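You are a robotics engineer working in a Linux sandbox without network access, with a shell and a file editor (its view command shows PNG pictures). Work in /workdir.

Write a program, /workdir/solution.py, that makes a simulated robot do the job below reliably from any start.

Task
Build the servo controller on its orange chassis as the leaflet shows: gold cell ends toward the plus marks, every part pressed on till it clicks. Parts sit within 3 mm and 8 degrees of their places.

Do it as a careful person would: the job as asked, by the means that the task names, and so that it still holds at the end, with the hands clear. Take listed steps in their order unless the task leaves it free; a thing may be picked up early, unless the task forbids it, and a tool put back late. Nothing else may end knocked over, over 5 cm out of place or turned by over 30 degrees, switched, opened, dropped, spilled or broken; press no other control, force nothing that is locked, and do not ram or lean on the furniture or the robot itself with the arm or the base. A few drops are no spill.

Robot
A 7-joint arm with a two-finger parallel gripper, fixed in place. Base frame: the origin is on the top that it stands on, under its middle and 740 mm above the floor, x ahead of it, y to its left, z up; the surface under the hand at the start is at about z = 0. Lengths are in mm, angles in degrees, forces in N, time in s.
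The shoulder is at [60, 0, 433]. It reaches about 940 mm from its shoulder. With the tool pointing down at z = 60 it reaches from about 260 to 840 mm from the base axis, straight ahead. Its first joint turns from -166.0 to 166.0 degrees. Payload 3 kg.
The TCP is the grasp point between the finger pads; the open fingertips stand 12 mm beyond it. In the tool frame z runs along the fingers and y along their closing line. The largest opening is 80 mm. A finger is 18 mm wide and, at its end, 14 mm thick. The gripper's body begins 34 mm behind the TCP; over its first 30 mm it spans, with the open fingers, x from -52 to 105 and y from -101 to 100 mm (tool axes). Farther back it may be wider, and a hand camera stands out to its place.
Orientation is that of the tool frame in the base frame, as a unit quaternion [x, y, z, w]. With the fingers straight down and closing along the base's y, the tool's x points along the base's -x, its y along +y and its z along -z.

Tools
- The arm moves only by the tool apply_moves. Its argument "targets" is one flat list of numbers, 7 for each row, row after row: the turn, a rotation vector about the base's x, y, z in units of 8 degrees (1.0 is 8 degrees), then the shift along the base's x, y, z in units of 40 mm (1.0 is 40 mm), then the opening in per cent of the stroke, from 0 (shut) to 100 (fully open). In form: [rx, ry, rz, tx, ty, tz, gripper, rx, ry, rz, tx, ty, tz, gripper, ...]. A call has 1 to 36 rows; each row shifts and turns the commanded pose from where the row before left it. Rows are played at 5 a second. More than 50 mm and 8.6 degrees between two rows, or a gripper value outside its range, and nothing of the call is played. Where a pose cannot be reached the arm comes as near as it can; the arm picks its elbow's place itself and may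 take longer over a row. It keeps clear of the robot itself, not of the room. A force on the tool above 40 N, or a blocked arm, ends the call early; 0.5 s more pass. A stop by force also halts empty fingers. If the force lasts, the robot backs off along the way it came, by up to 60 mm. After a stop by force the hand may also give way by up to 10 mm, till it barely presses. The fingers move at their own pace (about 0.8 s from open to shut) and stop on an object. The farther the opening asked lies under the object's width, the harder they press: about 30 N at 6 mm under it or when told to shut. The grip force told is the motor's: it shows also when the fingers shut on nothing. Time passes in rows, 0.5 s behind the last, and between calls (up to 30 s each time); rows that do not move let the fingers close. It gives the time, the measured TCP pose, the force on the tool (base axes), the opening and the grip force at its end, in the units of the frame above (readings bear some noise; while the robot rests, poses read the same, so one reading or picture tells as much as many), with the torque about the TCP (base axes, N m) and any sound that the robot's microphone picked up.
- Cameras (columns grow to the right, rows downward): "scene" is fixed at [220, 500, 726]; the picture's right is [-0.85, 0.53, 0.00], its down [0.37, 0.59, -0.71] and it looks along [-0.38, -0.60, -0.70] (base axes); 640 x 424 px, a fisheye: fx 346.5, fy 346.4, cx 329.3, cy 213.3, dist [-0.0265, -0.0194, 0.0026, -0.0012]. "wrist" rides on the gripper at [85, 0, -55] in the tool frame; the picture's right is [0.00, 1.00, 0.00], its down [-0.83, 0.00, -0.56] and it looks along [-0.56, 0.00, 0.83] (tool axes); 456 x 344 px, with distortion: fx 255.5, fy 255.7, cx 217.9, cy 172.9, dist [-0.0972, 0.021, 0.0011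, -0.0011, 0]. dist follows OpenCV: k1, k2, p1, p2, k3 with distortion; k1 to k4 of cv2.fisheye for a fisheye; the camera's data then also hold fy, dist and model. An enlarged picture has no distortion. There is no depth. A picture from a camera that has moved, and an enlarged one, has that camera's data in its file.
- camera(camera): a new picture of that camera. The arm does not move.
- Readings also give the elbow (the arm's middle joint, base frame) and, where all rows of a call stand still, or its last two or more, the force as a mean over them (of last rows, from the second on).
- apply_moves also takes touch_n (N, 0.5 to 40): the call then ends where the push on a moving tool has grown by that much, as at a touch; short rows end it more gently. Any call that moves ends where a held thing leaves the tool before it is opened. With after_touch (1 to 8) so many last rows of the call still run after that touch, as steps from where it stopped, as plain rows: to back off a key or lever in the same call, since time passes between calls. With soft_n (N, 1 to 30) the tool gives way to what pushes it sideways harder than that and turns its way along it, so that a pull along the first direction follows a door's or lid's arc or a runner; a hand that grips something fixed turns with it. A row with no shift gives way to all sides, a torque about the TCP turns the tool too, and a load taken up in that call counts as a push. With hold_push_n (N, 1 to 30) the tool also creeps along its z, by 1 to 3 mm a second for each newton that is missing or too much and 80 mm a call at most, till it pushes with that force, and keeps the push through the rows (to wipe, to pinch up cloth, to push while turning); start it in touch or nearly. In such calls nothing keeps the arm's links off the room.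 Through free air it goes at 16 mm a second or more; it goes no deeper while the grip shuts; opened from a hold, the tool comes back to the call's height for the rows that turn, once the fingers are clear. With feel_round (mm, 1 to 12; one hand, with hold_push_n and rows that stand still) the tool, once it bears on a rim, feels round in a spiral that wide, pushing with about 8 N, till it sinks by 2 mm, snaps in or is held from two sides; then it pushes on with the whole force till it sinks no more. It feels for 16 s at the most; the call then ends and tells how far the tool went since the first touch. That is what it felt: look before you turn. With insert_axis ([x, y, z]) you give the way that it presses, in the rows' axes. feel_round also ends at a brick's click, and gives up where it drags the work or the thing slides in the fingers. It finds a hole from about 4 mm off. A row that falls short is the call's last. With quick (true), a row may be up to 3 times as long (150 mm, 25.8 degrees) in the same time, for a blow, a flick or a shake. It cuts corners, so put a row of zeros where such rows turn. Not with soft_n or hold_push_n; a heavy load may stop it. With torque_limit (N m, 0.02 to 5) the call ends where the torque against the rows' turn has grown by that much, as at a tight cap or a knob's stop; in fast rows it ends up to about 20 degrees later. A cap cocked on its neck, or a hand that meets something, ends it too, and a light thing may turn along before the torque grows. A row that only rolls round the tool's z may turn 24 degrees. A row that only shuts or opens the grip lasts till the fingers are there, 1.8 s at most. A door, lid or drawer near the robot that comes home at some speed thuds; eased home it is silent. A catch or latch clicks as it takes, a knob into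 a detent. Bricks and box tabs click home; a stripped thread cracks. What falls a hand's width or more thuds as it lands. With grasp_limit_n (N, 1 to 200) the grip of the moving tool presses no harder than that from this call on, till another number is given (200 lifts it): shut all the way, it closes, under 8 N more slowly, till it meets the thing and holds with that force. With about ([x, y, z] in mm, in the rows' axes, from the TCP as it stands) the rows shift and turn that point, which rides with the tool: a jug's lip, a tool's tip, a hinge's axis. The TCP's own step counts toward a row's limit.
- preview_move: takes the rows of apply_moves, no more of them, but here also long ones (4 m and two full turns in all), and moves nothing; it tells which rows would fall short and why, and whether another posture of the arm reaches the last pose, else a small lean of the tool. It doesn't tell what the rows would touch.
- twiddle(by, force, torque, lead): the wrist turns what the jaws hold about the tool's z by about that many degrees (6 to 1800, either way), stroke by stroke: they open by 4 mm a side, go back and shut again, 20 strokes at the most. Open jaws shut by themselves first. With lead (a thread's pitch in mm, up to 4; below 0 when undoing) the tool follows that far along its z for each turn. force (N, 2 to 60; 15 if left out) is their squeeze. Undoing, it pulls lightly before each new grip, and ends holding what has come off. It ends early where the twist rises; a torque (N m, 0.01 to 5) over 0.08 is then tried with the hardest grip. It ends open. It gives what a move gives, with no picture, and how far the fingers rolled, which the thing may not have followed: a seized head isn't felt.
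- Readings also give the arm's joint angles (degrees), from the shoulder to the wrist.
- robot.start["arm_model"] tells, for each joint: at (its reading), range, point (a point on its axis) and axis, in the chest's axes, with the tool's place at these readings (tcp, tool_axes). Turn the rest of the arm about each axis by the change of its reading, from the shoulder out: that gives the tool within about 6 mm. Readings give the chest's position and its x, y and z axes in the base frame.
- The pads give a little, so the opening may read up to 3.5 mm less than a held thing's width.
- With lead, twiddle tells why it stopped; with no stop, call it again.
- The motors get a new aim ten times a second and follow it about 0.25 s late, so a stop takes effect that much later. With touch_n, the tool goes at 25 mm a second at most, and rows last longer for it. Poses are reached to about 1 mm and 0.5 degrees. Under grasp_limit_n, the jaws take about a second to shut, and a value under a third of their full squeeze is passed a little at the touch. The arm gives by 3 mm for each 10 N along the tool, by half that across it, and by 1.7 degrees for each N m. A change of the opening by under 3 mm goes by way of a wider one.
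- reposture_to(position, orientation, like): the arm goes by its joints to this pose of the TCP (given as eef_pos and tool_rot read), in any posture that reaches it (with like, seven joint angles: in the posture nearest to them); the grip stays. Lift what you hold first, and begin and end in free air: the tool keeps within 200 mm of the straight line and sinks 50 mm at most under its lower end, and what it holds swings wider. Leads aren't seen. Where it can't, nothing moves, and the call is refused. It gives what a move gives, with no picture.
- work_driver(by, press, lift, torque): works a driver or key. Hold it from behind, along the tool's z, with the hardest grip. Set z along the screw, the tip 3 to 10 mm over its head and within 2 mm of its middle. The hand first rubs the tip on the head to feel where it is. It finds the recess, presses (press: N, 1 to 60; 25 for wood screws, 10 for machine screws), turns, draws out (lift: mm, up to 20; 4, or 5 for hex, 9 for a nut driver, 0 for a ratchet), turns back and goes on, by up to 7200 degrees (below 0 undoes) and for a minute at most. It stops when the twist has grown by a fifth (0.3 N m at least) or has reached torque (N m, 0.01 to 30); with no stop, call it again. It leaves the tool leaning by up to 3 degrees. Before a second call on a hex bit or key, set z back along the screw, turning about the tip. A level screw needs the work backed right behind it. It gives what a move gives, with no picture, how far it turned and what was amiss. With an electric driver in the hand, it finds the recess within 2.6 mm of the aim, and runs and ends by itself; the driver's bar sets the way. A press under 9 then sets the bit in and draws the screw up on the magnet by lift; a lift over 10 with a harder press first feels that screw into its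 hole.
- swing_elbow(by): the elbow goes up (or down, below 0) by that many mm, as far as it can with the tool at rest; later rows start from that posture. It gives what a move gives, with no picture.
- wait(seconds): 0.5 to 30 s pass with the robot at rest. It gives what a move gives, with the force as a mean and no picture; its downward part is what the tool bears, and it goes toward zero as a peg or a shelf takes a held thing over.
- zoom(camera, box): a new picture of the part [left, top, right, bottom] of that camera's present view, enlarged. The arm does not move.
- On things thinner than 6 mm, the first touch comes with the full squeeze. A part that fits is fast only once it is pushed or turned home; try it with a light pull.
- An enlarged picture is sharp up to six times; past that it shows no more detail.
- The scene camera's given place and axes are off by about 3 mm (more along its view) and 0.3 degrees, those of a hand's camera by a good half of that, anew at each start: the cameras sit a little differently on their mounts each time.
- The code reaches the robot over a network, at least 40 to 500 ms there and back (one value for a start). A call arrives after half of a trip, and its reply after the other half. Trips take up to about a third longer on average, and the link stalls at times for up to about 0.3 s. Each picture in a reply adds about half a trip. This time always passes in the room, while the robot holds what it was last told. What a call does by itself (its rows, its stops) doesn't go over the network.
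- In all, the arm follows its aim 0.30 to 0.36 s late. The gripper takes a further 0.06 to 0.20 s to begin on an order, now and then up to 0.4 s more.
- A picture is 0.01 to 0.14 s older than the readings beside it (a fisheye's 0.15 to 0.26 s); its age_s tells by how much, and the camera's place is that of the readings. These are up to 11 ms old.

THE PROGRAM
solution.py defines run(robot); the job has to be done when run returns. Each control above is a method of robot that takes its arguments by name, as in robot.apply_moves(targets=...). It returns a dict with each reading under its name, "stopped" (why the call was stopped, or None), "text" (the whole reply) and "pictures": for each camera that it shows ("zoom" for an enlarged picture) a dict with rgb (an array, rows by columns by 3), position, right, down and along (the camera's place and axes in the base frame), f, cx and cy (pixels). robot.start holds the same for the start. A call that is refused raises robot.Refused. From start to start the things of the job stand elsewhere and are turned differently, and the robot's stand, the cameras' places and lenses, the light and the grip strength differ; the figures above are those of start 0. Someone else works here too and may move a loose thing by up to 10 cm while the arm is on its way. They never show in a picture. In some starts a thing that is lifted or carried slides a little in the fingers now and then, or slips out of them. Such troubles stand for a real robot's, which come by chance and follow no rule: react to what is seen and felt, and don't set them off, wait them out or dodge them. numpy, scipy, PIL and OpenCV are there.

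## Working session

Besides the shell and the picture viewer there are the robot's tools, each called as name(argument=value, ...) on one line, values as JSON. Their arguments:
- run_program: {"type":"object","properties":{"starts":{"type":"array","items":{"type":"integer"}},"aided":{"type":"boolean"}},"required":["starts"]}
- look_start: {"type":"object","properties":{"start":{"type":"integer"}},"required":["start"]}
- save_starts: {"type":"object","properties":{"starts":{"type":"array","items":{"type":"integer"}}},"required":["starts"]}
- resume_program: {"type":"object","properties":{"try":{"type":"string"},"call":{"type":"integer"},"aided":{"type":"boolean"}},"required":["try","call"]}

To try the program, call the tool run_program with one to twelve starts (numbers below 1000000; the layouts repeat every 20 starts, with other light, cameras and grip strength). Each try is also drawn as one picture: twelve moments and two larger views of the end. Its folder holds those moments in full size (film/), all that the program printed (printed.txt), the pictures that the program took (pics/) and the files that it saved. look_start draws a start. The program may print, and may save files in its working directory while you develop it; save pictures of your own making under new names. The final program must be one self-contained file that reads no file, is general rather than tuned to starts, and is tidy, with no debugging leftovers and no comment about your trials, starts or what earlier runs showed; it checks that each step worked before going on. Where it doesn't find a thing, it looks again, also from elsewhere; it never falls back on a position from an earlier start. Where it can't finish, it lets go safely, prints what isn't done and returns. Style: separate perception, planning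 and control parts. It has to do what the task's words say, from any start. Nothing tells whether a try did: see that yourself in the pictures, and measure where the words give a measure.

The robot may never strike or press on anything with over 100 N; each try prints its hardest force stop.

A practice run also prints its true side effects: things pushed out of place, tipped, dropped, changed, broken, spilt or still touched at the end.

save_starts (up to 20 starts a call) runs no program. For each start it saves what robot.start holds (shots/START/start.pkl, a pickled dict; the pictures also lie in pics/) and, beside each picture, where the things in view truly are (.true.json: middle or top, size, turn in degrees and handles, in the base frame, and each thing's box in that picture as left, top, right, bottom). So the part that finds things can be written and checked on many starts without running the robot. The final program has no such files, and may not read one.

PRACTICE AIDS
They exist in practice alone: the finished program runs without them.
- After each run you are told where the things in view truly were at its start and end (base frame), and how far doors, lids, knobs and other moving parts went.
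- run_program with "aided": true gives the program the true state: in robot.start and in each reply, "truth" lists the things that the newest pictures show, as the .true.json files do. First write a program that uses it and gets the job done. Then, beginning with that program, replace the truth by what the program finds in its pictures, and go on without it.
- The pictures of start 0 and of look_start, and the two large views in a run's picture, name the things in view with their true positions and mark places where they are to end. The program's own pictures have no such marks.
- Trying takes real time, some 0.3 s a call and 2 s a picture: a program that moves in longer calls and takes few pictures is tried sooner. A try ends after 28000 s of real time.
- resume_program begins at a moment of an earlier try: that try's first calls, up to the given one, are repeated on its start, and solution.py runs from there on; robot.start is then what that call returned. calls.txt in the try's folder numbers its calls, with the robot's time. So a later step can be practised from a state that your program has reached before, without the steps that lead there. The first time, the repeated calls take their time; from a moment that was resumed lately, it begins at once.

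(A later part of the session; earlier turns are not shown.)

```bash
cd /workdir; cat src/c_world.py src/d_arm.py
```

```text
GRID_STEP = 6.0
GRID = np.stack(np.meshgrid(np.arange(-700, 1200, GRID_STEP), np.arange(-1000, 1000, GRID_STEP), 0.0), -1)[:, :, 0]
OWN_BODY = Boxes.spanning((-202, 147, -133, 217, 69, 100), (-112, 112, -112, 112, 0, 70), (-30, 140, -100, 100, 100, 500))


class Bench:
    """What is known of the work place: the chassis, the parts, the leaflet, the walls and whatever else stands there."""

    def __init__(self, hand_at, scene_camera):
        self.parts, self.chassis, self.views = kit(), None, []
        self.sure_room = disc((60, 0), 330) + disc(hand_at, 160)
        self.scene_camera = Boxes([pose(scene_camera)], [(60, 60, 60)])
        self.leaflet = self.cell_rest = self.walls = self.strangers = self.vacated = Boxes()
        self.wood = np.zeros(GRID.shape[:2], bool)

    def assembly(self, but=None, fine=False):
        """The chassis and the parts fitted to it."""
        if self.chassis is None:
            return Boxes()
        fitted = [(p.shape.boxes if fine else p.shape.bounds).at(p.place) for p in self.parts if p.fitted and p is not but]
        return sum(fitted, (CHASSIS.boxes if fine else CHASSIS.bounds).at(self.chassis))

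    def loose(self, but=None):
        return sum((p.shape.bounds.at(p.place) for p in self.parts if not p.fitted and p.place is not None and p is not but), Boxes())

    def fixtures(self):
        return self.walls + self.scene_camera + self.leaflet + self.cell_rest + self.strangers

    def room(self, but=None, fine=False):
        """All that the arm must keep off, but for one part."""
        return self.fixtures() + self.assembly(but, fine) + self.loose(but)

    def settled(self, shape, T):
        """T, moved onto the bench or the cell rest if the shape's lowest point is that near it."""
        on_rest = self.cell_rest.distance(carry(T, shape.middle) * (1, 1, 0) + (0, 0, REST_TOP / 2)) == 0
        error = self.chassis[2, 3] + on_rest * REST_TOP - carry(T, shape.corners)[:, 2].min()
        return shifted(T, z=error) if abs(error) < 4.5 else T

    def note(self, part, T):
        """The part lies at T now; None if it isn't known where."""
        if part.place is not None:
            self.vacated += part.shape.bounds.at(part.place)
            part.last_seen = part.place[:3, 3]
        part.place = T

    def map_out(self):
        """Wall in the wood that was seen, and put boxes round the things on it that are not known."""
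        known = OWN_BODY + self.leaflet + self.cell_rest + self.assembly() + self.loose() + self.vacated
        wood, strange = np.zeros((2, *GRID.shape[:2]), bool)
        for view in self.views:
            pixels = view.project(GRID)
            shown, wooden = view.shows(pixels), (view.lookup(view.classes, pixels) & WOOD) > 0
            wood |= shown & wooden
            strange[shown & ~wooden] |= ~known.hide(GRID[shown & ~wooden], view.camera[:3, 3], 7)
        _, patches = cv2.connectedComponents(cv2.morphologyEx(wood.astype(np.uint8), cv2.MORPH_OPEN, np.ones((3, 3))))
        in_reach = np.bincount(patches[norm(GRID - (60, 0, 0), axis=-1) < 560])
        self.wood = np.isin(patches, [label for label in np.nonzero(in_reach > 150)[0] if label > 0])
        rim = cv2.convexHull(np.array([*GRID[self.wood][:, :2], *self.sure_room], np.float32))
        rim = cv2.approxPolyDP(rim, 12, True)[:, 0].astype(float)
        self.walls = Boxes()
        for a, b in zip(rim, np.roll(rim, -1, 0)):
            along = pose((*a, 0), np.degrees(np.arctan2(*(b - a)[::-1])))
            self.walls += Boxes.spanning((-100, norm(b - a) + 100, -400, 0, -100, 1500)).at(along)
        strange &= ~wood & (self.walls.distance(GRID, 30) > 15) & (norm(GRID - (60, 0, 0), axis=-1) < 900)
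        self.strangers = self.boxes_round(cv2.morphologyEx(strange.astype(np.uint8), cv2.MORPH_OPEN, np.ones((2, 2))))

    def boxes_round(self, cells):
        """Boxes over these cells of the grid, as high as no wood was seen through them."""
        _, labels = cv2.connectedComponents(cells)
        points, boxes = GRID[cells > 0], Boxes()
        heights = np.full(len(points), 280.0)
        for z, view in itertools.product(range(15, 280, 15), self.views):
            pixels = view.project(points + (0, 0, z))
            through = view.shows(pixels) & ((view.lookup(view.classes, pixels) & WOOD) > 0)
            heights[through] = np.minimum(heights[through], z)
        _, groups = np.unique(np.c_[labels[cells > 0], points[:, :2] // 100], axis=0, return_inverse=True)
        for group in np.unique(groups):
            (x, y), (length, width), yaw = cv2.minAreaRect(points[groups == group, :2].astype(np.float32))
            height = np.percentile(heights[groups == group], 90)
            boxes += Boxes([pose((x, y, height / 2), yaw)], [(length / 2 + 4, width / 2 + 4, height / 2)])
        return boxes

    def find_leaflet(self):
        """Look behind the chassis for the leaflet's front edge: wood before it and at both ends, and none behind."""
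        along = np.linspace(-0.48, 0.48, 15) * LEAFLET_WIDTH
        wooden = [(x, -9) for x in along] + [(s * (LEAFLET_WIDTH / 2 + 12), y) for s in (1, -1) for y in (-9, 3, 9)]
        paper = [(x, y) for x in along for y in (9, 40)]
        probes, wanted = np.array(wooden + paper), np.arange(len(wooden + paper)) < len(wooden)
        spots = np.array(list(itertools.product(range(-200, 200, 5), range(110, 400, 3))))
        yaws, scores = np.arange(-25, 25.1, 1.5), []
        for yaw in yaws:
            points = (spots[:, None] + probes @ pose(yaw=yaw)[:2, :2].T) @ self.chassis[:2, :2].T + self.chassis[:2, 3]
            cells = np.clip(np.rint((points - GRID[0, 0, :2]) / GRID_STEP).astype(int), 0, np.array(self.wood.shape[::-1]) - 1)
            right = self.wood[cells[..., 1], cells[..., 0]] == wanted
            scores.append((right[:, wanted].mean(1) + right[:, ~wanted].mean(1)) / 2)
        turn, spot = np.nonzero(np.array(scores) > max(np.max(scores) - 0.012, 0.8))
        if len(turn):
            self.leaflet = LEAFLET.at(self.chassis @ pose((*np.median(spots[spot], axis=0), 0), np.median(yaws[turn])))


# ======================================================================================
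# Planning: the arm's kinematics and its clearance
# ======================================================================================

SHOULDER = np.array([60.0, 0.0, 433.0])
LIMITS = np.array([[-164, 164], [-99, 99], [-120, 120], [6, 174], [-164, 164], [-33, 179], [-209, 119]], float)
JOINT_SIGN = np.array([1, 1, 1, -1, 1, -1, 1])
JOINT_ZERO = np.array([0, 0, 0, 0, 0, 180, 45])
JOINT_WEIGHT = np.array([1.0, 1.0, 0.7, 1.0, 0.8, 0.8, 0.45])
UPPER_ARM, FOREARM, ELBOW_OFFSET, WRIST_OFFSET = 316.0, 384.0, 82.5, 88.0
LINKS = [(0, 0, 0), (0, 0, -90), (0, UPPER_ARM, 90), (ELBOW_OFFSET, 0, 90), (-ELBOW_OFFSET, FOREARM, -90),
         (0, 0, 90), (WRIST_OFFSET, 0, 90)]
FLANGE_TO_TOOL = pose((0, 0, 207), 135)
TOOL_TO_CAMERA = pose((85, 0, -55), 0, -34.22) @ pose(yaw=90)

# Balls that cover the links, as (link, x, y, z, radius); the first ones make up the trunk.
TRUNK_BALLS = [(0, 0, 0, -290, 74), (0, 0, 0, -230, 62), (0, 0, 0, -170, 57), (0, 0, -20, -110, 58),
               (0, 0, -50, -55, 60), (0, 0, -72, 0, 60), (0, 0, 0, 0, 58), (1, 0, 0, 72, 60),
               (1, 0, -55, 50, 60), (1, 0, -110, 20, 58)]
ELBOW_BALLS = [(1, 0, -170, 0, 57), (2, 0, 0, -100, 57), (2, 40, 25, -45, 57), (2, 82, 55, 0, 57),
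               (3, 0, 0, 55, 57), (3, -40, 45, 25, 57), (3, -82, 100, 0, 57), (4, 0, 0, -230, 57),
               (4, 0, 35, -185, 45), (4, 0, 75, -140, 35)]
WRIST_BALLS = [(4, 0, 85, -95, 32), (4, 0, 88, -50, 38), (4, 0, 85, 0, 52), (5, 0, 0, 10, 54), (5, 45, 5, 5, 46),
               (5, 88, 35, 0, 49), (5, 88, -10, 0, 46), (6, 0, 0, 75, 47), (6, 45, 45, 82, 34)]
BALLS = np.array(TRUNK_BALLS + ELBOW_BALLS + WRIST_BALLS, float)
TRUNK, OUTER, WRIST = slice(len(TRUNK_BALLS)), slice(len(TRUNK_BALLS), None), slice(-len(WRIST_BALLS), None)
PEDESTAL = (Boxes.spanning((-202, 147, -123, 211, 69, 100), (-202, 141, -129, 217, 69, 100), (-112, 112, -75, 75, 0, 70),
                           (-75, 75, -112, 112, 0, 70), (-100, 70, -100, 100, 100, 200), (-200, -115, 125, 210, 100, 1400))
            + Boxes(pose((60, 0, 150), (-60, -30, 0, 30, 60)), [(93, 25, 50)] * 5))
BENCH = Boxes.spanning((-2000, 2000, -2000, 2000, -100, 0))
HAND_BODY = (Boxes.spanning((-23, 23, -93, 93, -37, -34), (-23, 23, -97, 97, -41, -37), (-23, 23, -101, 101, -62, -41),
                            (-31, 31, -101, 101, -112, -62), (-53, -28, -18, 18, -82, -45), (28, 85, -8, 8, -98, -57))
             + Boxes.spanning((-19, 19, -12.5, 12.5, -24, 0)).at(TOOL_TO_CAMERA))
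FINGERTIP = 12.0
PADS = Boxes.spanning((-7, 7, -40, 40, -5, FINGERTIP - 2))


def finger(inner, outer):
    """The room that the finger on the side of +y takes while its pad goes from the outer place to the inner."""
    return Boxes.spanning((-9, 9, inner, outer + 14, -9, FINGERTIP), (-11, 11, inner + 8, outer + 26, -34, -9))


def fingers(opening, shut_to=None):
    """The room that the fingers take, at one opening or on their way between two."""
    one = finger((opening if shut_to is None else shut_to) / 2, opening / 2)
    return one + one.at(pose(yaw=180))


def link_frames(q):
    """The frames of the seven links and of the tool, (n, 8, 4, 4), for joint readings (n, 7)."""
    angles = np.radians(np.atleast_2d(q) * JOINT_SIGN + JOINT_ZERO)
    T, frames = pose(SHOULDER), []
    for (a, d, tilt), c, s in zip(LINKS, np.cos(angles).T, np.sin(angles).T):
        turn = np.tile(np.eye(4), (len(angles), 1, 1))
        turn[:, 0, 0], turn[:, 0, 1], turn[:, 1, 0], turn[:, 1, 1], turn[:, 2, 3] = c, -s, s, c, d
        T = T @ pose((a, 0, 0), roll=tilt) @ turn
        frames.append(T)
    return np.stack(frames + [T @ FLANGE_TO_TOOL], 1)


def postures_for(T, step=3.0):
    """The joint readings within the limits that put the tool at T, sampled along the last joint."""
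    flange = T @ inv(FLANGE_TO_TOOL)
    t7 = np.radians(np.arange(*LIMITS[6], step) + JOINT_ZERO[6])
    x6, y6 = np.outer(np.cos(t7), flange[:3, 0]) - np.outer(np.sin(t7), flange[:3, 1]), -flange[:3, 2]
    y5 = np.cross(y6, x6)
    v = flange[:3, 3] - WRIST_OFFSET * x6 - SHOULDER
    k_cos, k_sin = FOREARM * UPPER_ARM - ELBOW_OFFSET ** 2, ELBOW_OFFSET * (FOREARM + UPPER_ARM)
    stretch = (dot(v, v) - UPPER_ARM ** 2 - FOREARM ** 2 - 2 * ELBOW_OFFSET ** 2) / (2 * np.hypot(k_cos, k_sin))
    found = []
    with np.errstate(invalid='ignore'):
        t4 = -np.arccos(stretch) - np.arctan2(k_sin, k_cos)
        c4, s4 = np.cos(t4)[:, None], np.sin(t4)[:, None]
        across = UPPER_ARM * s4 + ELBOW_OFFSET * (c4 - 1)
        along = UPPER_ARM * c4 - ELBOW_OFFSET * s4 + FOREARM
        for wrist, side in itertools.product((1, -1), repeat=2):
            t6 = np.arctan2(dot(v, x6), v @ y6) + wrist * np.arccos(along[:, 0] / np.hypot(dot(v, x6), v @ y6))
            c6, s6 = np.cos(t6)[:, None], np.sin(t6)[:, None]
            z5, x5 = s6 * x6 + c6 * y6, c6 * x6 - s6 * y6
            x4 = (v - along * z5) / across
            t5 = np.arctan2(-dot(x4, y5), dot(x4, x5))
            x3, z3 = c4 * x4 - s4 * z5, s4 * x4 + c4 * z5
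            t1, t2 = np.arctan2(side * z3[:, 1], side * z3[:, 0]), side * np.arccos(z3[:, 2])
            x2 = np.c_[np.cos(t1) * np.cos(t2), np.sin(t1) * np.cos(t2), -np.sin(t2)]
            t3 = np.arctan2(x3[:, 1] * np.cos(t1) - x3[:, 0] * np.sin(t1), dot(x3, x2))
            found.append((np.degrees(np.c_[t1, t2, t3, t4, t5, t6, t7]) - JOINT_ZERO) * JOINT_SIGN)
        q = (np.concatenate(found) - LIMITS.mean(1) + 180) % 360 - 180 + LIMITS.mean(1)
        return q[limit_margin(q) > 0]


def limit_margin(q):
    return np.minimum(q - LIMITS[:, 0], LIMITS[:, 1] - q).min(-1)


def joint_distance(a, b):
    return norm((a - b) * JOINT_WEIGHT, axis=-1)


def comfort(q, hand, room):
    """How well each posture keeps the links clear: under 0 it is ruled out, 1 is ample."""
    frames = link_frames(q)
    on_link = frames[:, BALLS[:, 0].astype(int)]
    centres, radii = np.einsum('nbij,bj->nbi', on_link[..., :3, :3], BALLS[:, 1:4]) + on_link[..., :3, 3], BALLS[:, 4]
    wrist_to_trunk = norm(centres[:, WRIST, None] - centres[:, None, TRUNK], axis=-1) - radii[WRIST, None] - radii[TRUNK]
    trunk_in_tool = np.einsum('nbi,nij->nbj', centres[:, TRUNK] - frames[:, None, 7, :3, 3], frames[:, 7, :3, :3])
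    to_itself = np.minimum(wrist_to_trunk.min((1, 2)), (hand.distance(trunk_in_tool) - radii[TRUNK]).min(1) - 14)
    to_room = ((room + PEDESTAL + BENCH).distance(centres[:, OUTER]) - radii[OUTER]).min(1)
    elbow_height = frames[:, 3, 2, 3] - SHOULDER[2]
    return np.min([(limit_margin(q) - 1.5) / 12, (to_itself - 14) / 25, (to_room - 15) / 40,
                   (elbow_height + 60) / 150, np.ones(len(frames))], axis=0)


def stroke_postures(poses, hand, room):
    """Postures at the first pose from which the arm runs smoothly through the others, and their comfort."""
    first = q = postures_for(poses[0])
    if not len(q):
        return q, np.zeros(0)
    ease = comfort(q, hand, room)
    for T in poses[1:]:
        onward = postures_for(T)
        if not len(onward) or ease.max() <= 0:
            return first[:0], ease[:0]
        steps = norm(q[:, None] - onward, axis=-1)
        q = onward[steps.argmin(1)]
        ease = np.where(steps.min(1) < 30, np.minimum(ease, comfort(onward, Boxes(), room)[steps.argmin(1)]), -1)
    return first[ease > 0], ease[ease > 0]


def way_is_clear(a, b, hand, room, margin):
    """Whether the straight way in joint space is clear; near its ends the hand may be as close as it is there."""
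    q = np.linspace(a, b, int(abs(a - b).max() / 2.5) + 3)
    tools = link_frames(q)[:, 7]
    for things, wanted in ((room + BENCH, margin), (PEDESTAL, 16)):
        gaps = hand.gap(tools, things)
        if (gaps < min(wanted, gaps[0] - 2, gaps[-1] - 2)).any():
            return False
    ease = comfort(q, hand, room)
    return bool((ease >= min(0, ease[0] - 0.05, ease[-1] - 0.05)).all())


def plan_way(start, goal, hand, room, margin=22.0):
    """Postures that lead from start to goal on clear straight ways in joint space, or None."""
    if way_is_clear(start, goal, hand, room, margin):
        return [goal]
    nodes = np.vstack([start, goal, waypoints(start, goal, hand, room, margin)])
    heights = link_frames(nodes)[:, 7, 2, 3]
    cost = joint_distance(nodes[:, None], nodes) + 25 + 0.1 * (heights[:, None] + heights)
    cost[0, 1] = 0
    checked = set()
    for _ in range(250):
        length, before = dijkstra(cost, indices=0, return_predecessors=True)
        if not np.isfinite(length[1]):
            break
        path = [1]
        while path[0] != 0:
            path.insert(0, int(before[path[0]]))
        for i, j in zip(path, path[1:]):
            if (i, j) not in checked and not way_is_clear(nodes[i], nodes[j], hand, room, margin):
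                cost[i, j] = cost[j, i] = 0
                break
            checked.add((i, j))
        else:
            return list(nodes[path[1:]])
    return None


def waypoints(start, goal, hand, room, margin):
    """Clear postures, tool down, above and between two postures."""
    tools = link_frames(np.array([start, goal]))[:, 7]
    spots = tools[:, :3, 3] - [*SHOULDER[:2], 0]
    polar = np.c_[norm(spots[:, :2], axis=1), np.arctan2(spots[:, 1], spots[:, 0]), spots[:, 2]]
    nodes = []
    for share in np.tile([0, 0.25, 0.5, 0.75, 1], 18):
        radius, bearing, height = (1 - share) * polar[0] + share * polar[1]
        radius += CHANCE.uniform(0, 1) * (CHANCE.uniform(250, 420) - radius)
        between = (1 - share) * start + share * goal
        yaw = heading(link_frames(between)[0, 7]) + 180 + CHANCE.normal(0, 25)
        T = downward((SHOULDER[0] + radius * np.cos(bearing), radius * np.sin(bearing),
                      max(height, 110) + CHANCE.exponential(50)), yaw)
        q = postures_for(T, 9)
        if len(q) and hand.gap(T, room + BENCH + PEDESTAL)[0] > margin + 5:
            q = q[comfort(q, hand, room) > 0.15]
            nodes += [q[joint_distance(q, near).argmin()] for near in (between, start, goal) if len(q)]
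    return np.unique(np.reshape(nodes, (-1, 7)), axis=0)
```

```bash
cd /workdir; cat src/e_plan.py src/f_control.py
```

```text
# ======================================================================================
# Planning: where to look from, how to take a part, and where to put it
# ======================================================================================

HOVER = 75.0
RELEASE = 5.0


@dataclass
class Stroke:
    """Tool poses on a straight run down to the last one, the opening to come with, and the posture to begin in."""
    poses: np.ndarray
    opening: float
    cost: float
    target: np.ndarray = None
    posture: np.ndarray = None


def cheapest(strokes, room, near, load=Boxes(), wanted=5):
    """The strokes that the arm can make, the best first; near is the posture that it comes from."""
    found = []
    for stroke in sorted(strokes, key=lambda stroke: stroke.cost):
        q, ease = stroke_postures(stroke.poses, HAND_BODY + fingers(stroke.opening) + load, room)
        if len(q):
            costs = stroke.cost + 0.12 * joint_distance(q, near) + 50 * (1 - ease)
            found.append(Stroke(stroke.poses, stroke.opening, costs.min(), stroke.target, q[costs.argmin()]))
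        if len(found) == wanted:
            break
    return sorted(found, key=lambda stroke: stroke.cost)


def tightness(body_room, finger_room):
    return 1.5 * np.maximum(12 - body_room, 0) + 4 * np.maximum(3 - finger_room, 0)


def body_room(poses, room):
    """How much further than it must the hand's body is from everything, at each pose."""
    return np.minimum(HAND_BODY.gap(poses, PEDESTAL, 20) - 5, HAND_BODY.gap(poses, room + BENCH, 20) - 3)


def clear_stroke(poses, opening, width, room, cost, target=None, snug=1.2):
    """A list with the stroke if the hand has room for it, dearer where that is tight; else an empty list."""
    poses, claws = np.array(poses), fingers(opening, width)
    spare = min(body_room(poses, room).min(), claws.gap(poses, PEDESTAL, 20).min() - 6)
    if spare < 0 or (finger_room := claws.gap(poses, room, 10).min() - snug) < 0:
        return []
    too_close = (HAND_BODY + claws).gap(poses[0], PEDESTAL, 20)[0] < 12
    return [] if too_close else [Stroke(poses, opening, cost + tightness(spare, finger_room), target)]


def run_in(T, plumb=1.0):
    """The poses by which the tool comes down to T: along its own axis, and at the last plumb, in this share."""
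    above = pose(np.multiply.outer(12 * plumb, UP)) @ T @ pose(np.multiply.outer(12 * (plumb - 1), UP))
    return np.array([above @ pose(-back * UP) for back in (HOVER - 12, 40, 20, 0)] + [T])


def aimed_at(target, distance, yaw, pitch):
    """The tool pose that has the target in the middle of the camera's picture."""
    T = downward((0, 0, 0), yaw, pitch)
    camera = T @ TOOL_TO_CAMERA
    return shifted(T, *(target - distance * camera[:3, 2] - camera[:3, 3]))


def plan_look(options, target, room, near):
    """The best ones of the (cost, tool pose) options from which the target can be seen."""
    hand, now = HAND_BODY + fingers(80), link_frames(near)[0, 7]
    gaps = hand.gap(np.array([T for _, T in options]), room + PEDESTAL + BENCH, 40)
    return cheapest([Stroke(T[None], 80, cost + 0.05 * norm(turn_between(now, T))) for (cost, T), gap in zip(options, gaps)
                     if gap > 25 and not OWN_BODY.hide(target, (T @ TOOL_TO_CAMERA)[:3, 3], -8)[0]], room, near)


def alike_turns(shape):
    """The turns about its upright axis that leave a shape as it was."""
    return [pose(yaw=yaw) for yaw in np.arange(0, 360, shape.period or 22.5)]


def nearest_alike(shape, T, wanted):
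    """Of the poses in which the shape looks as it does at T, the one that is turned least from the wanted one."""
    return min((T @ turn for turn in alike_turns(shape)), key=lambda alike: norm(turn_between(alike, wanted)))


def grasp_at(tip, yaw, pitch):
    """The tool pose whose fingertips reach down to the tip, when it leans by the pitch about its closing line."""
    return downward(tip + np.multiply.outer(9 * abs(np.sin(np.radians(pitch))), UP), yaw, pitch) @ pose(-FINGERTIP * UP)


def squeezed(shape, place, tools):
    """The poses of a shape once the pads have shut on it with the tool at these poses, and how far that turns it."""
    line, middle = tools[..., :3, 1], carry(place, shape.handle_middle)
    flattest = place[:3, abs(place[2, :3]).argmin()]
    turn = (np.degrees(np.arctan2(line[..., 1], line[..., 0]) - np.arctan2(flattest[1], flattest[0])) + 45) % 90 - 45
    if shape.axis is not None and abs(place[2, :3] @ shape.axis) > 0.9:
        turn = 0 * turn
    centred = middle + line * dot(tools[..., :3, 3] - middle, line)[..., None]
    return pose(centred, turn) @ pose(-middle) @ place, turn


def grasps(part):
    """(cost, tool pose in the part's frame) for the part's own grip, leant and raised as far as it still holds; the best first."""
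    flips, options = (0, 180) if part.shape.period == 360 else (0,), []
    for aside, rise, flip, pitch in itertools.product(part.asides, (0, 1.5, 4, 6.5, 9.4), flips, (0, 10, -10, 20, -20, 30, -30)):
        G = grasp_at(np.add(part.tip, (aside, 0, rise)), part.across + flip, pitch)
        bite = part.shape.handle[:, 2].max() - carry(G, FINGERTIP * UP)[2]
        if bite > 3.4 and (gap := HAND_BODY.gap(G, part.shape.boxes)[0]) > 6:
            options.append((abs(pitch) + abs(aside) + 4 * rise + max(20 - gap, 0) + 5 * max(6 - bite, 0), G))
    return sorted(options, key=lambda option: option[0])


def openings(width):
    return [(0, min(width + 15, 80)), (8, width + 8)]


def plan_seating(part, grasp, drop, bench, near):
    """Strokes that take a part, held by this grasp, straight down to the drop above its seat."""
    room, strokes = bench.room(part, fine=True), []
    for turn in alike_turns(part.shape):
        seat = bench.chassis @ part.seat @ turn
        poses = [shifted(seat @ grasp, z=z) for z in (HOVER, 50, 25, drop)]
        strokes += clear_stroke(poses, part.width + RELEASE, part.width, room, 0, seat, snug=0.2)
    return cheapest(strokes, bench.room(part), near, part.shape.bounds.at(inv(grasp)), 3)


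def plan_press(part, bench, near):
    """Strokes that bring the shut fingertips straight down on the top of a part in its seat."""
    room, now, strokes = bench.room(part, fine=True), link_frames(near)[0, 7], []
    for yaw, pitch in itertools.product(range(0, 360, 45), (0, 10, -10, 20, -20)):
        T = part.place @ grasp_at(carry(pose(part.top, yaw), (-9 * np.sign(pitch), 0, 0)), yaw, pitch)
        cost = 2 * abs(pitch) + 0.1 * norm(turn_between(now, T))
        strokes += clear_stroke([shifted(T, z=z) for z in (HOVER - 15, 30, 0)], 0, 0, room, cost, snug=0.2)
    return cheapest(strokes, bench.room(), near, wanted=3)


class Hole:
    """Where the way into a seat may lie, as chances on a grid round the place where it was thought to be."""
    OFFSETS = np.stack(np.meshgrid(*[np.arange(-4, 4.1, 0.2)] * 2), -1)

    def __init__(self):
        squares = dot(self.OFFSETS, self.OFFSETS)
        self.chances = np.exp(-squares / (2 * 0.5 ** 2)) + 0.06 * np.exp(-squares / (2 * 1.3 ** 2))

    def missed(self, offset, push):
        """The part stood on the rim at this offset. A sideways push comes from the edge of the way in, and points to it."""
        self.chances *= 1 - 0.85 * np.exp(-(norm(self.OFFSETS - offset, axis=-1) / 0.7) ** 4)
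        self.chances *= 1.2 + np.tanh(dot(self.OFFSETS - offset, unit(push)) * max(norm(push) - 0.8, 0))

    def likeliest(self):
        return self.OFFSETS.reshape(-1, 2)[cv2.GaussianBlur(self.chances, (0, 0), 2).argmax()]


def seating_grasps(part, bench, near):
    """(cost, tool pose in the part's frame) for the best grasps by which the part can be taken to its seat."""
    found = []
    for cost, G in grasps(part):
        found += [(cost + seating.cost, G) for seating in plan_seating(part, G, part.drop - 0.8, bench, near)[:1]]
        if len(found) == 8:
            break
    return sorted(found, key=lambda option: option[0])


def plan_pick(part, place, grips, bench, near):
    """Strokes that take the part from this place by one of the grips."""
    room, found = bench.room(part, fine=True), []
    for cost, G in grips if place[2, 2] > 0.98 else []:
        if found and found[0].cost < cost + 10:
            break
        found += cheapest([stroke for turn in alike_turns(part.shape) for extra, opening in openings(part.width)
                           for stroke in clear_stroke(run_in(place @ turn @ G), opening, part.width, room, cost + extra)], room, near)
        found.sort(key=lambda stroke: stroke.cost)
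    return found


def rate_grasps(shape, place, room, knobs):
    """Runs, openings, widths and costs for rows of (yaw, pitch, shift back, shift aside, height, play, plumb)."""
    yaw, pitch, back, aside, height, play, plumb = knobs.T
    handle, middle = carry(place, shape.handle), carry(place, shape.handle_middle)
    tips = pose((*middle[:2], handle[:, 2].min()), yaw) @ pose(np.c_[back, aside, height])
    runs = run_in(grasp_at(tips[:, :3, 3], yaw, pitch), plumb)
    tools, line, (held, turn) = runs[-1], runs[-1, :, :3, 1], squeezed(shape, place, runs[-1])
    opening = 2 * abs(line @ handle.T - dot(line, tools[:, :3, 3])[:, None]).max(1) + play
    width = np.ptp(np.einsum('ni,nij->nj', line, held[:, :3, :3]) @ shape.handle.T, axis=1)
    pads = [T @ pose(yaw=side) @ pose(np.outer(span / 2, (0, 1, 0))) for side in (0, 180)
            for T, span in ((runs[-2], opening), (tools, opening), (tools, (opening + width) / 2), (tools, width))]
    finger_room = finger(0, 0).gap(pads, room, 6).reshape(8, -1).min(0) - 1.3
    spare = body_room(runs[-3:], room + shape.boxes.at(place)).reshape(3, -1).min(0) - 0.1
    free = shape.core.gap(runs[-3:] @ inv(tools) @ held, room, 5).reshape(3, -1).min(0) - 1.5
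    bite = -PADS.gap(inv(held) @ tools, shape.core, 10)
    faults = np.maximum(-np.array([finger_room, spare, free, bite, 80 - opening]), 0).sum(0)
    cost = (0.5 * abs(pitch) + abs(turn) * shape.size.max() / 16 + 0.5 * abs(back) + 2.5 * abs(aside) + 0.1 * width + 0.5 * height
            + 6 * np.maximum(5 - bite, 0) + 15 - play + 5 * (1 - plumb) + tightness(spare, finger_room))
    return runs.swapaxes(0, 1), opening, width, cost + 1000 * (faults > 0) + 100 * faults


def rough_picks(part, room, near):
    """Strokes that take the part as it lies by any grasp.

    In each sector of yaw and pitch a random walk seeks the best grasp; if none is good, the best third walk on in threes.
    """
    shape, reach, nearby = part.shape, part.shape.core.halves.max() + 8, room.around(part.place[:3, 3], 260)
    start = heading(part.place @ pose(pitch=90 * (abs(part.place[2, 0]) > 0.7)))
    knobs = np.array([(start + yaw, pitch, 0, 0, 4, 12, 1) for yaw in range(0, 360, 15) for pitch in (-29, -14, 0, 14, 27, 38, 48)])
    low, high = (knobs * (1, 1, 0, 0, 0, 0, 0) + ends for ends in ((-10, -9, -reach, -9, 2, 6, 0), (10, 9, reach, 9, 25, 15, 1)))
    costs, picks = rate_grasps(shape, part.place, nearby, knobs)[3], []
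    for widest, good_enough in ((0.4, 70), (0.2, 100), (0.1, 130), (0.06, 0)):
        for spread in np.geomspace(widest, widest / 6, 35):
            steps = CHANCE.normal(size=knobs.shape) * (CHANCE.random(knobs.shape) < 0.5)
            trial = np.clip(knobs + spread * (high - low) * steps, low, high)
            trial_costs = rate_grasps(shape, part.place, nearby, trial)[3]
            knobs, costs = np.where((trial_costs < costs)[:, None], trial, knobs), np.minimum(trial_costs, costs)
        strokes = [stroke for poses, opening, width, cost in zip(*rate_grasps(shape, part.place, nearby, knobs))
                   if cost < 1000 for stroke in clear_stroke(poses, opening, width, room, cost)]
        picks = sorted(picks + cheapest(strokes, room, near), key=lambda stroke: stroke.cost)
        if picks and picks[0].cost < good_enough:
            break
        best = np.repeat(costs.argsort()[:len(costs) // 3], 3)
        knobs, low, high, costs = knobs[best], low[best], high[best], costs[best]
    return picks


def in_the_way(part, bench, near):
    """The loose part that most keeps the hand from this one, and the room that the hand needs."""
    others = [other for other in bench.parts if other is not part and not other.fitted and other.place is not None]
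    for pick in rough_picks(part, bench.fixtures() + bench.assembly(fine=True), near)[:1] if others else []:
        swept = sum(((HAND_BODY + fingers(pick.opening)).at(T) for T in pick.poses), Boxes())
        return min(others, key=lambda other: other.shape.bounds.gap(other.place, swept)[0]), swept
    raise Trouble('there is no room to take it')


def free_spots(part, bench, around, keep_off):
    """Spots on the bare bench with room for the part and the fingers round it, the best first."""
    spots = GRID[::4, ::4][bench.wood[::4, ::4]]
    radius = norm(spots - (60, 0, 0), axis=1)
    room = bench.room(part) + OWN_BODY + keep_off
    spare = np.minimum(room.distance(spots + (0, 0, 5), 300) - part.shape.size.max() / 2 - 22,
                       room.distance(spots + (0, 0, 130), 300) - 95)
    edge = cv2.distanceTransform(bench.wood.astype(np.uint8), cv2.DIST_L2, 3)[::4, ::4][bench.wood[::4, ::4]] * GRID_STEP
    cost = (0.3 * norm(spots - around, axis=1) + 0.5 * abs(radius - 390) + 2 * np.maximum(40 - spare, 0)
            + np.maximum(80 - edge, 0))
    chosen = []
    for spot in spots[cost.argsort()][(spare > 0)[cost.argsort()]]:
        if len(chosen) < 5 and all(norm(spot - other) > 70 for other in chosen):
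            chosen.append(spot)
    return chosen


def plan_setting_down(part, grasp, rest, spot, bench, near):
    """Strokes that set the held part down on the spot, resting as given and turned any way."""
    room, strokes = bench.room(part), []
    rest = shifted(rest, *-carry(rest, part.shape.middle)[:2], -carry(rest, part.shape.corners)[:, 2].min())
    for yaw in range(0, 360, 30):
        place = pose(spot, yaw) @ rest
        strokes += clear_stroke(run_in(place @ grasp), 80, 0, room, 0, place)
    return cheapest(strokes, room, near, part.shape.bounds.at(inv(grasp)), 12)


def plan_parking(part, grasp, rest, grips, bench, near, keep_off):
    """Strokes that set the held part down on a free spot, and whether it can be taken by one of the grips from there."""
    fallback = []
    for spot in free_spots(part, bench, link_frames(near)[0, 7, :3, 3] * (1, 1, 0), keep_off):
        puts = plan_setting_down(part, grasp, rest, spot, bench, near)
        good = list(itertools.islice((put for put in puts if plan_pick(part, put.target, grips[:3], bench, put.posture)), 2))
        if good:
            return good, True
        fallback = fallback or puts
    return fallback, False


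def plan_fetch(part, bench, near, keep_off):
    """Strokes that take the part with any grasp by which it can be set down where it is easy to take for its seat."""
    picks, grips = rough_picks(part, bench.room(part, fine=True), near), seating_grasps(part, bench, near)
    for pick in picks[:3]:
        held = squeezed(part.shape, part.place, pick.poses[-1])[0]
        if plan_parking(part, inv(held) @ pick.poses[-1], held, grips, bench, pick.posture, keep_off)[1]:
            return [pick]
    return picks


# ======================================================================================
# Control: the arm and its camera
# ======================================================================================

class Arm:
    """The robot's controls, with the pose that it was last told (aim) and what it reads."""

    def __init__(self, robot):
        self.robot, self.opening, self.mount = robot, 80.0, TOOL_TO_CAMERA
        self.clicks, self.camera_biases = 0, []
        self.note(robot.start)
        self.aim = self.tool

    def note(self, reply):
        self.tool = pose(reply['eef_pos'])
        self.tool[:3, :3] = Rotation.from_quat(reply['tool_rot']).as_matrix()
        self.posture, self.width = np.array(reply['joint angles'], float), reply['gripper_width']
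        self.force = np.array(reply.get('mean force', reply['wrist_force']), float)
        return self.listen(reply)

    def listen(self, reply):
        """Count the parts that were heard to snap on, less those that popped off."""
        self.clicks += sum(-1 if sound == 'pop' else 1 for sound in re.findall('snap|click|pop', str(reply.get('heard'))))
        if reply.get('heard') or reply.get('stopped'): log('    call', W[0].calls, reply.get('heard'), str(reply.get('stopped'))[:100], self.force)  # DEV
        return reply

    def move(self, T=None, opening=None, step=25.0, rests=0, **options):
        """Go straight to T, by step mm a row, and rest there; tells whether nothing stopped the arm."""
        start, T = self.aim, self.aim if T is None else T
        self.opening = self.opening if opening is None else min(opening, 80.0)
        shift, turn, grip = T[:3, 3] - start[:3, 3], turn_between(start, T), self.opening / 0.8
        count = int(np.clip(np.ceil(max(norm(shift) / step, norm(turn) / 5)), 1, 36 - rests))
        rows = [*turn / 8 / count, *shift / 40 / count, grip] * count + [0, 0, 0, 0, 0, 0, grip] * rests
        reply = self.note(self.robot.apply_moves(targets=[float(x) for x in rows], **options))
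        self.aim = T
        if "on the row's line" in str(reply['stopped']):
            share = np.clip(dot(self.tool[:3, 3] - start[:3, 3], shift) / max(shift @ shift, 1e-6), 0, 1)
            self.aim = shifted(T, *(share - 1) * shift)
        elif reply['stopped'] or 'hold_push_n' in options or apart(self.tool, T) > 4 + 0.35 * norm(self.force):
            log('    short', (self.tool - T)[:3, 3], self.force)  # DEV
            self.aim = self.tool
            return False
        return not reply['stopped']

    def go(self, T=None, opening=None, **options):
        """A move that nothing should stop."""
        if not self.move(T, opening, **options):
            raise Trouble('the arm was stopped on its way')

    def ease_down(self, level, most):
        """Step down to this level or till a click; tells whether that came before the tool bore with more than most newtons."""
        clicks, unloaded = self.clicks, self.force[2]
        while self.tool[2, 3] > level + 0.5 and self.clicks == clicks:
            before = self.force[2] - unloaded  # DEV
            if self.force[2] - unloaded > most or self.aim[2, 3] < level - 0.4 * most - 2:
                return False
            if not self.move(shifted(self.aim, z=-0.9), rests=2):
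                return False
            if self.clicks != clicks: log('   force before/after', round(before, 1), self.force, 'z', round(self.tool[2, 3] - level, 1))  # DEV
        return True

    def swing(self, goal, longest=70.0):
        """Go to a posture on the straight way in joint space, in legs short enough for the robot to keep to it."""
        change = abs(goal - self.posture) * (1, 1, 1, 1, 1, 1, 0.55)
        for q in np.linspace(self.posture, goal, int(change.max() / longest) + 2)[1:]:
            T = link_frames(q)[0, 7]
            try:
                reply = self.note(self.robot.reposture_to(
                    position=T[:3, 3].tolist(), orientation=Rotation.from_matrix(T[:3, :3]).as_quat().tolist(), like=q.tolist()))
            except self.robot.Refused:
                log('REFUSED', round(longest), self.posture, q, str(sys.exc_info()[1])[:150], self.width)  # DEV
                if longest > 10:
                    self.swing(q, longest / 3)
                elif not self.move(T):
                    raise Trouble('the arm found no way')
                continue
            self.aim = self.tool if reply['stopped'] else T
            if reply['stopped']:
                raise Trouble(f'the arm was stopped: {reply["stopped"]}')
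            if abs(q - self.posture).max() > 10: log('DEV', q, self.posture)  # DEV

    def travel(self, strokes, room, load=Boxes()):
        """Go to where the first of the strokes that can be got to begins, and return that stroke."""
        for stroke in strokes[:4]:
            if not len(load.frames) and self.opening > stroke.opening + 3:
                self.move(opening=stroke.opening)
            way = plan_way(self.posture, stroke.posture, HAND_BODY + fingers(self.width) + load, room)
            if way is not None:
                for posture in way:
                    self.swing(posture)
                if apart(self.aim, stroke.poses[0]) < 15:
                    return stroke
        raise Trouble('there is no clear way for the arm')

    def look(self):
        """A new picture. The camera's told pose is quieter than the tool's reading but has a steady bias, which is taken out."""
        picture = self.listen(self.robot.camera(camera='wrist'))['pictures']['wrist']
        told = pose(picture['position'])
        told[:3, :3] = Rotation.from_matrix(np.c_[picture['right'], picture['down'], picture['along']]).as_matrix()
        tool = told @ inv(TOOL_TO_CAMERA)
        self.camera_biases.append([*(told - self.tool @ TOOL_TO_CAMERA)[:3, 3], *turn_between(self.tool, tool)])
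        bias = np.mean(self.camera_biases, axis=0)
        tool = pose(told[:3, 3]) @ twist(-bias) @ pose(-told[:3, 3]) @ tool
        self.wide = View(picture, tool, self.mount, self.width)
        keep(picture, self)  # DEV
        return self.wide

    def zoom(self, points):
        """An enlarged picture round these points, from where the last look was taken."""
        size = np.array([self.wide.width, self.wide.height], float)
        pixels = np.clip(self.wide.project(points), 0, size)
        half = size / 2 * np.clip(((np.ptp(pixels, axis=0) + 8) / size).max(), 1 / 6, 1)
        middle = np.clip((pixels.min(0) + pixels.max(0)) / 2, half, size - half)
        reply = self.listen(self.robot.zoom(camera='wrist', box=[*map(float, middle - half), *map(float, middle + half)]))
        keep(reply['pictures']['zoom'], self)  # DEV
        return View(reply['pictures']['zoom'], self.wide.tool, self.mount, self.width)

    def study(self, shape, T, slack=6.0):
        """A new enlarged picture of a shape that is thought to be at T."""
        self.look()
        return self.zoom(carry(T, shape.middle + (shape.size / 2 + slack) * CUBE))
```

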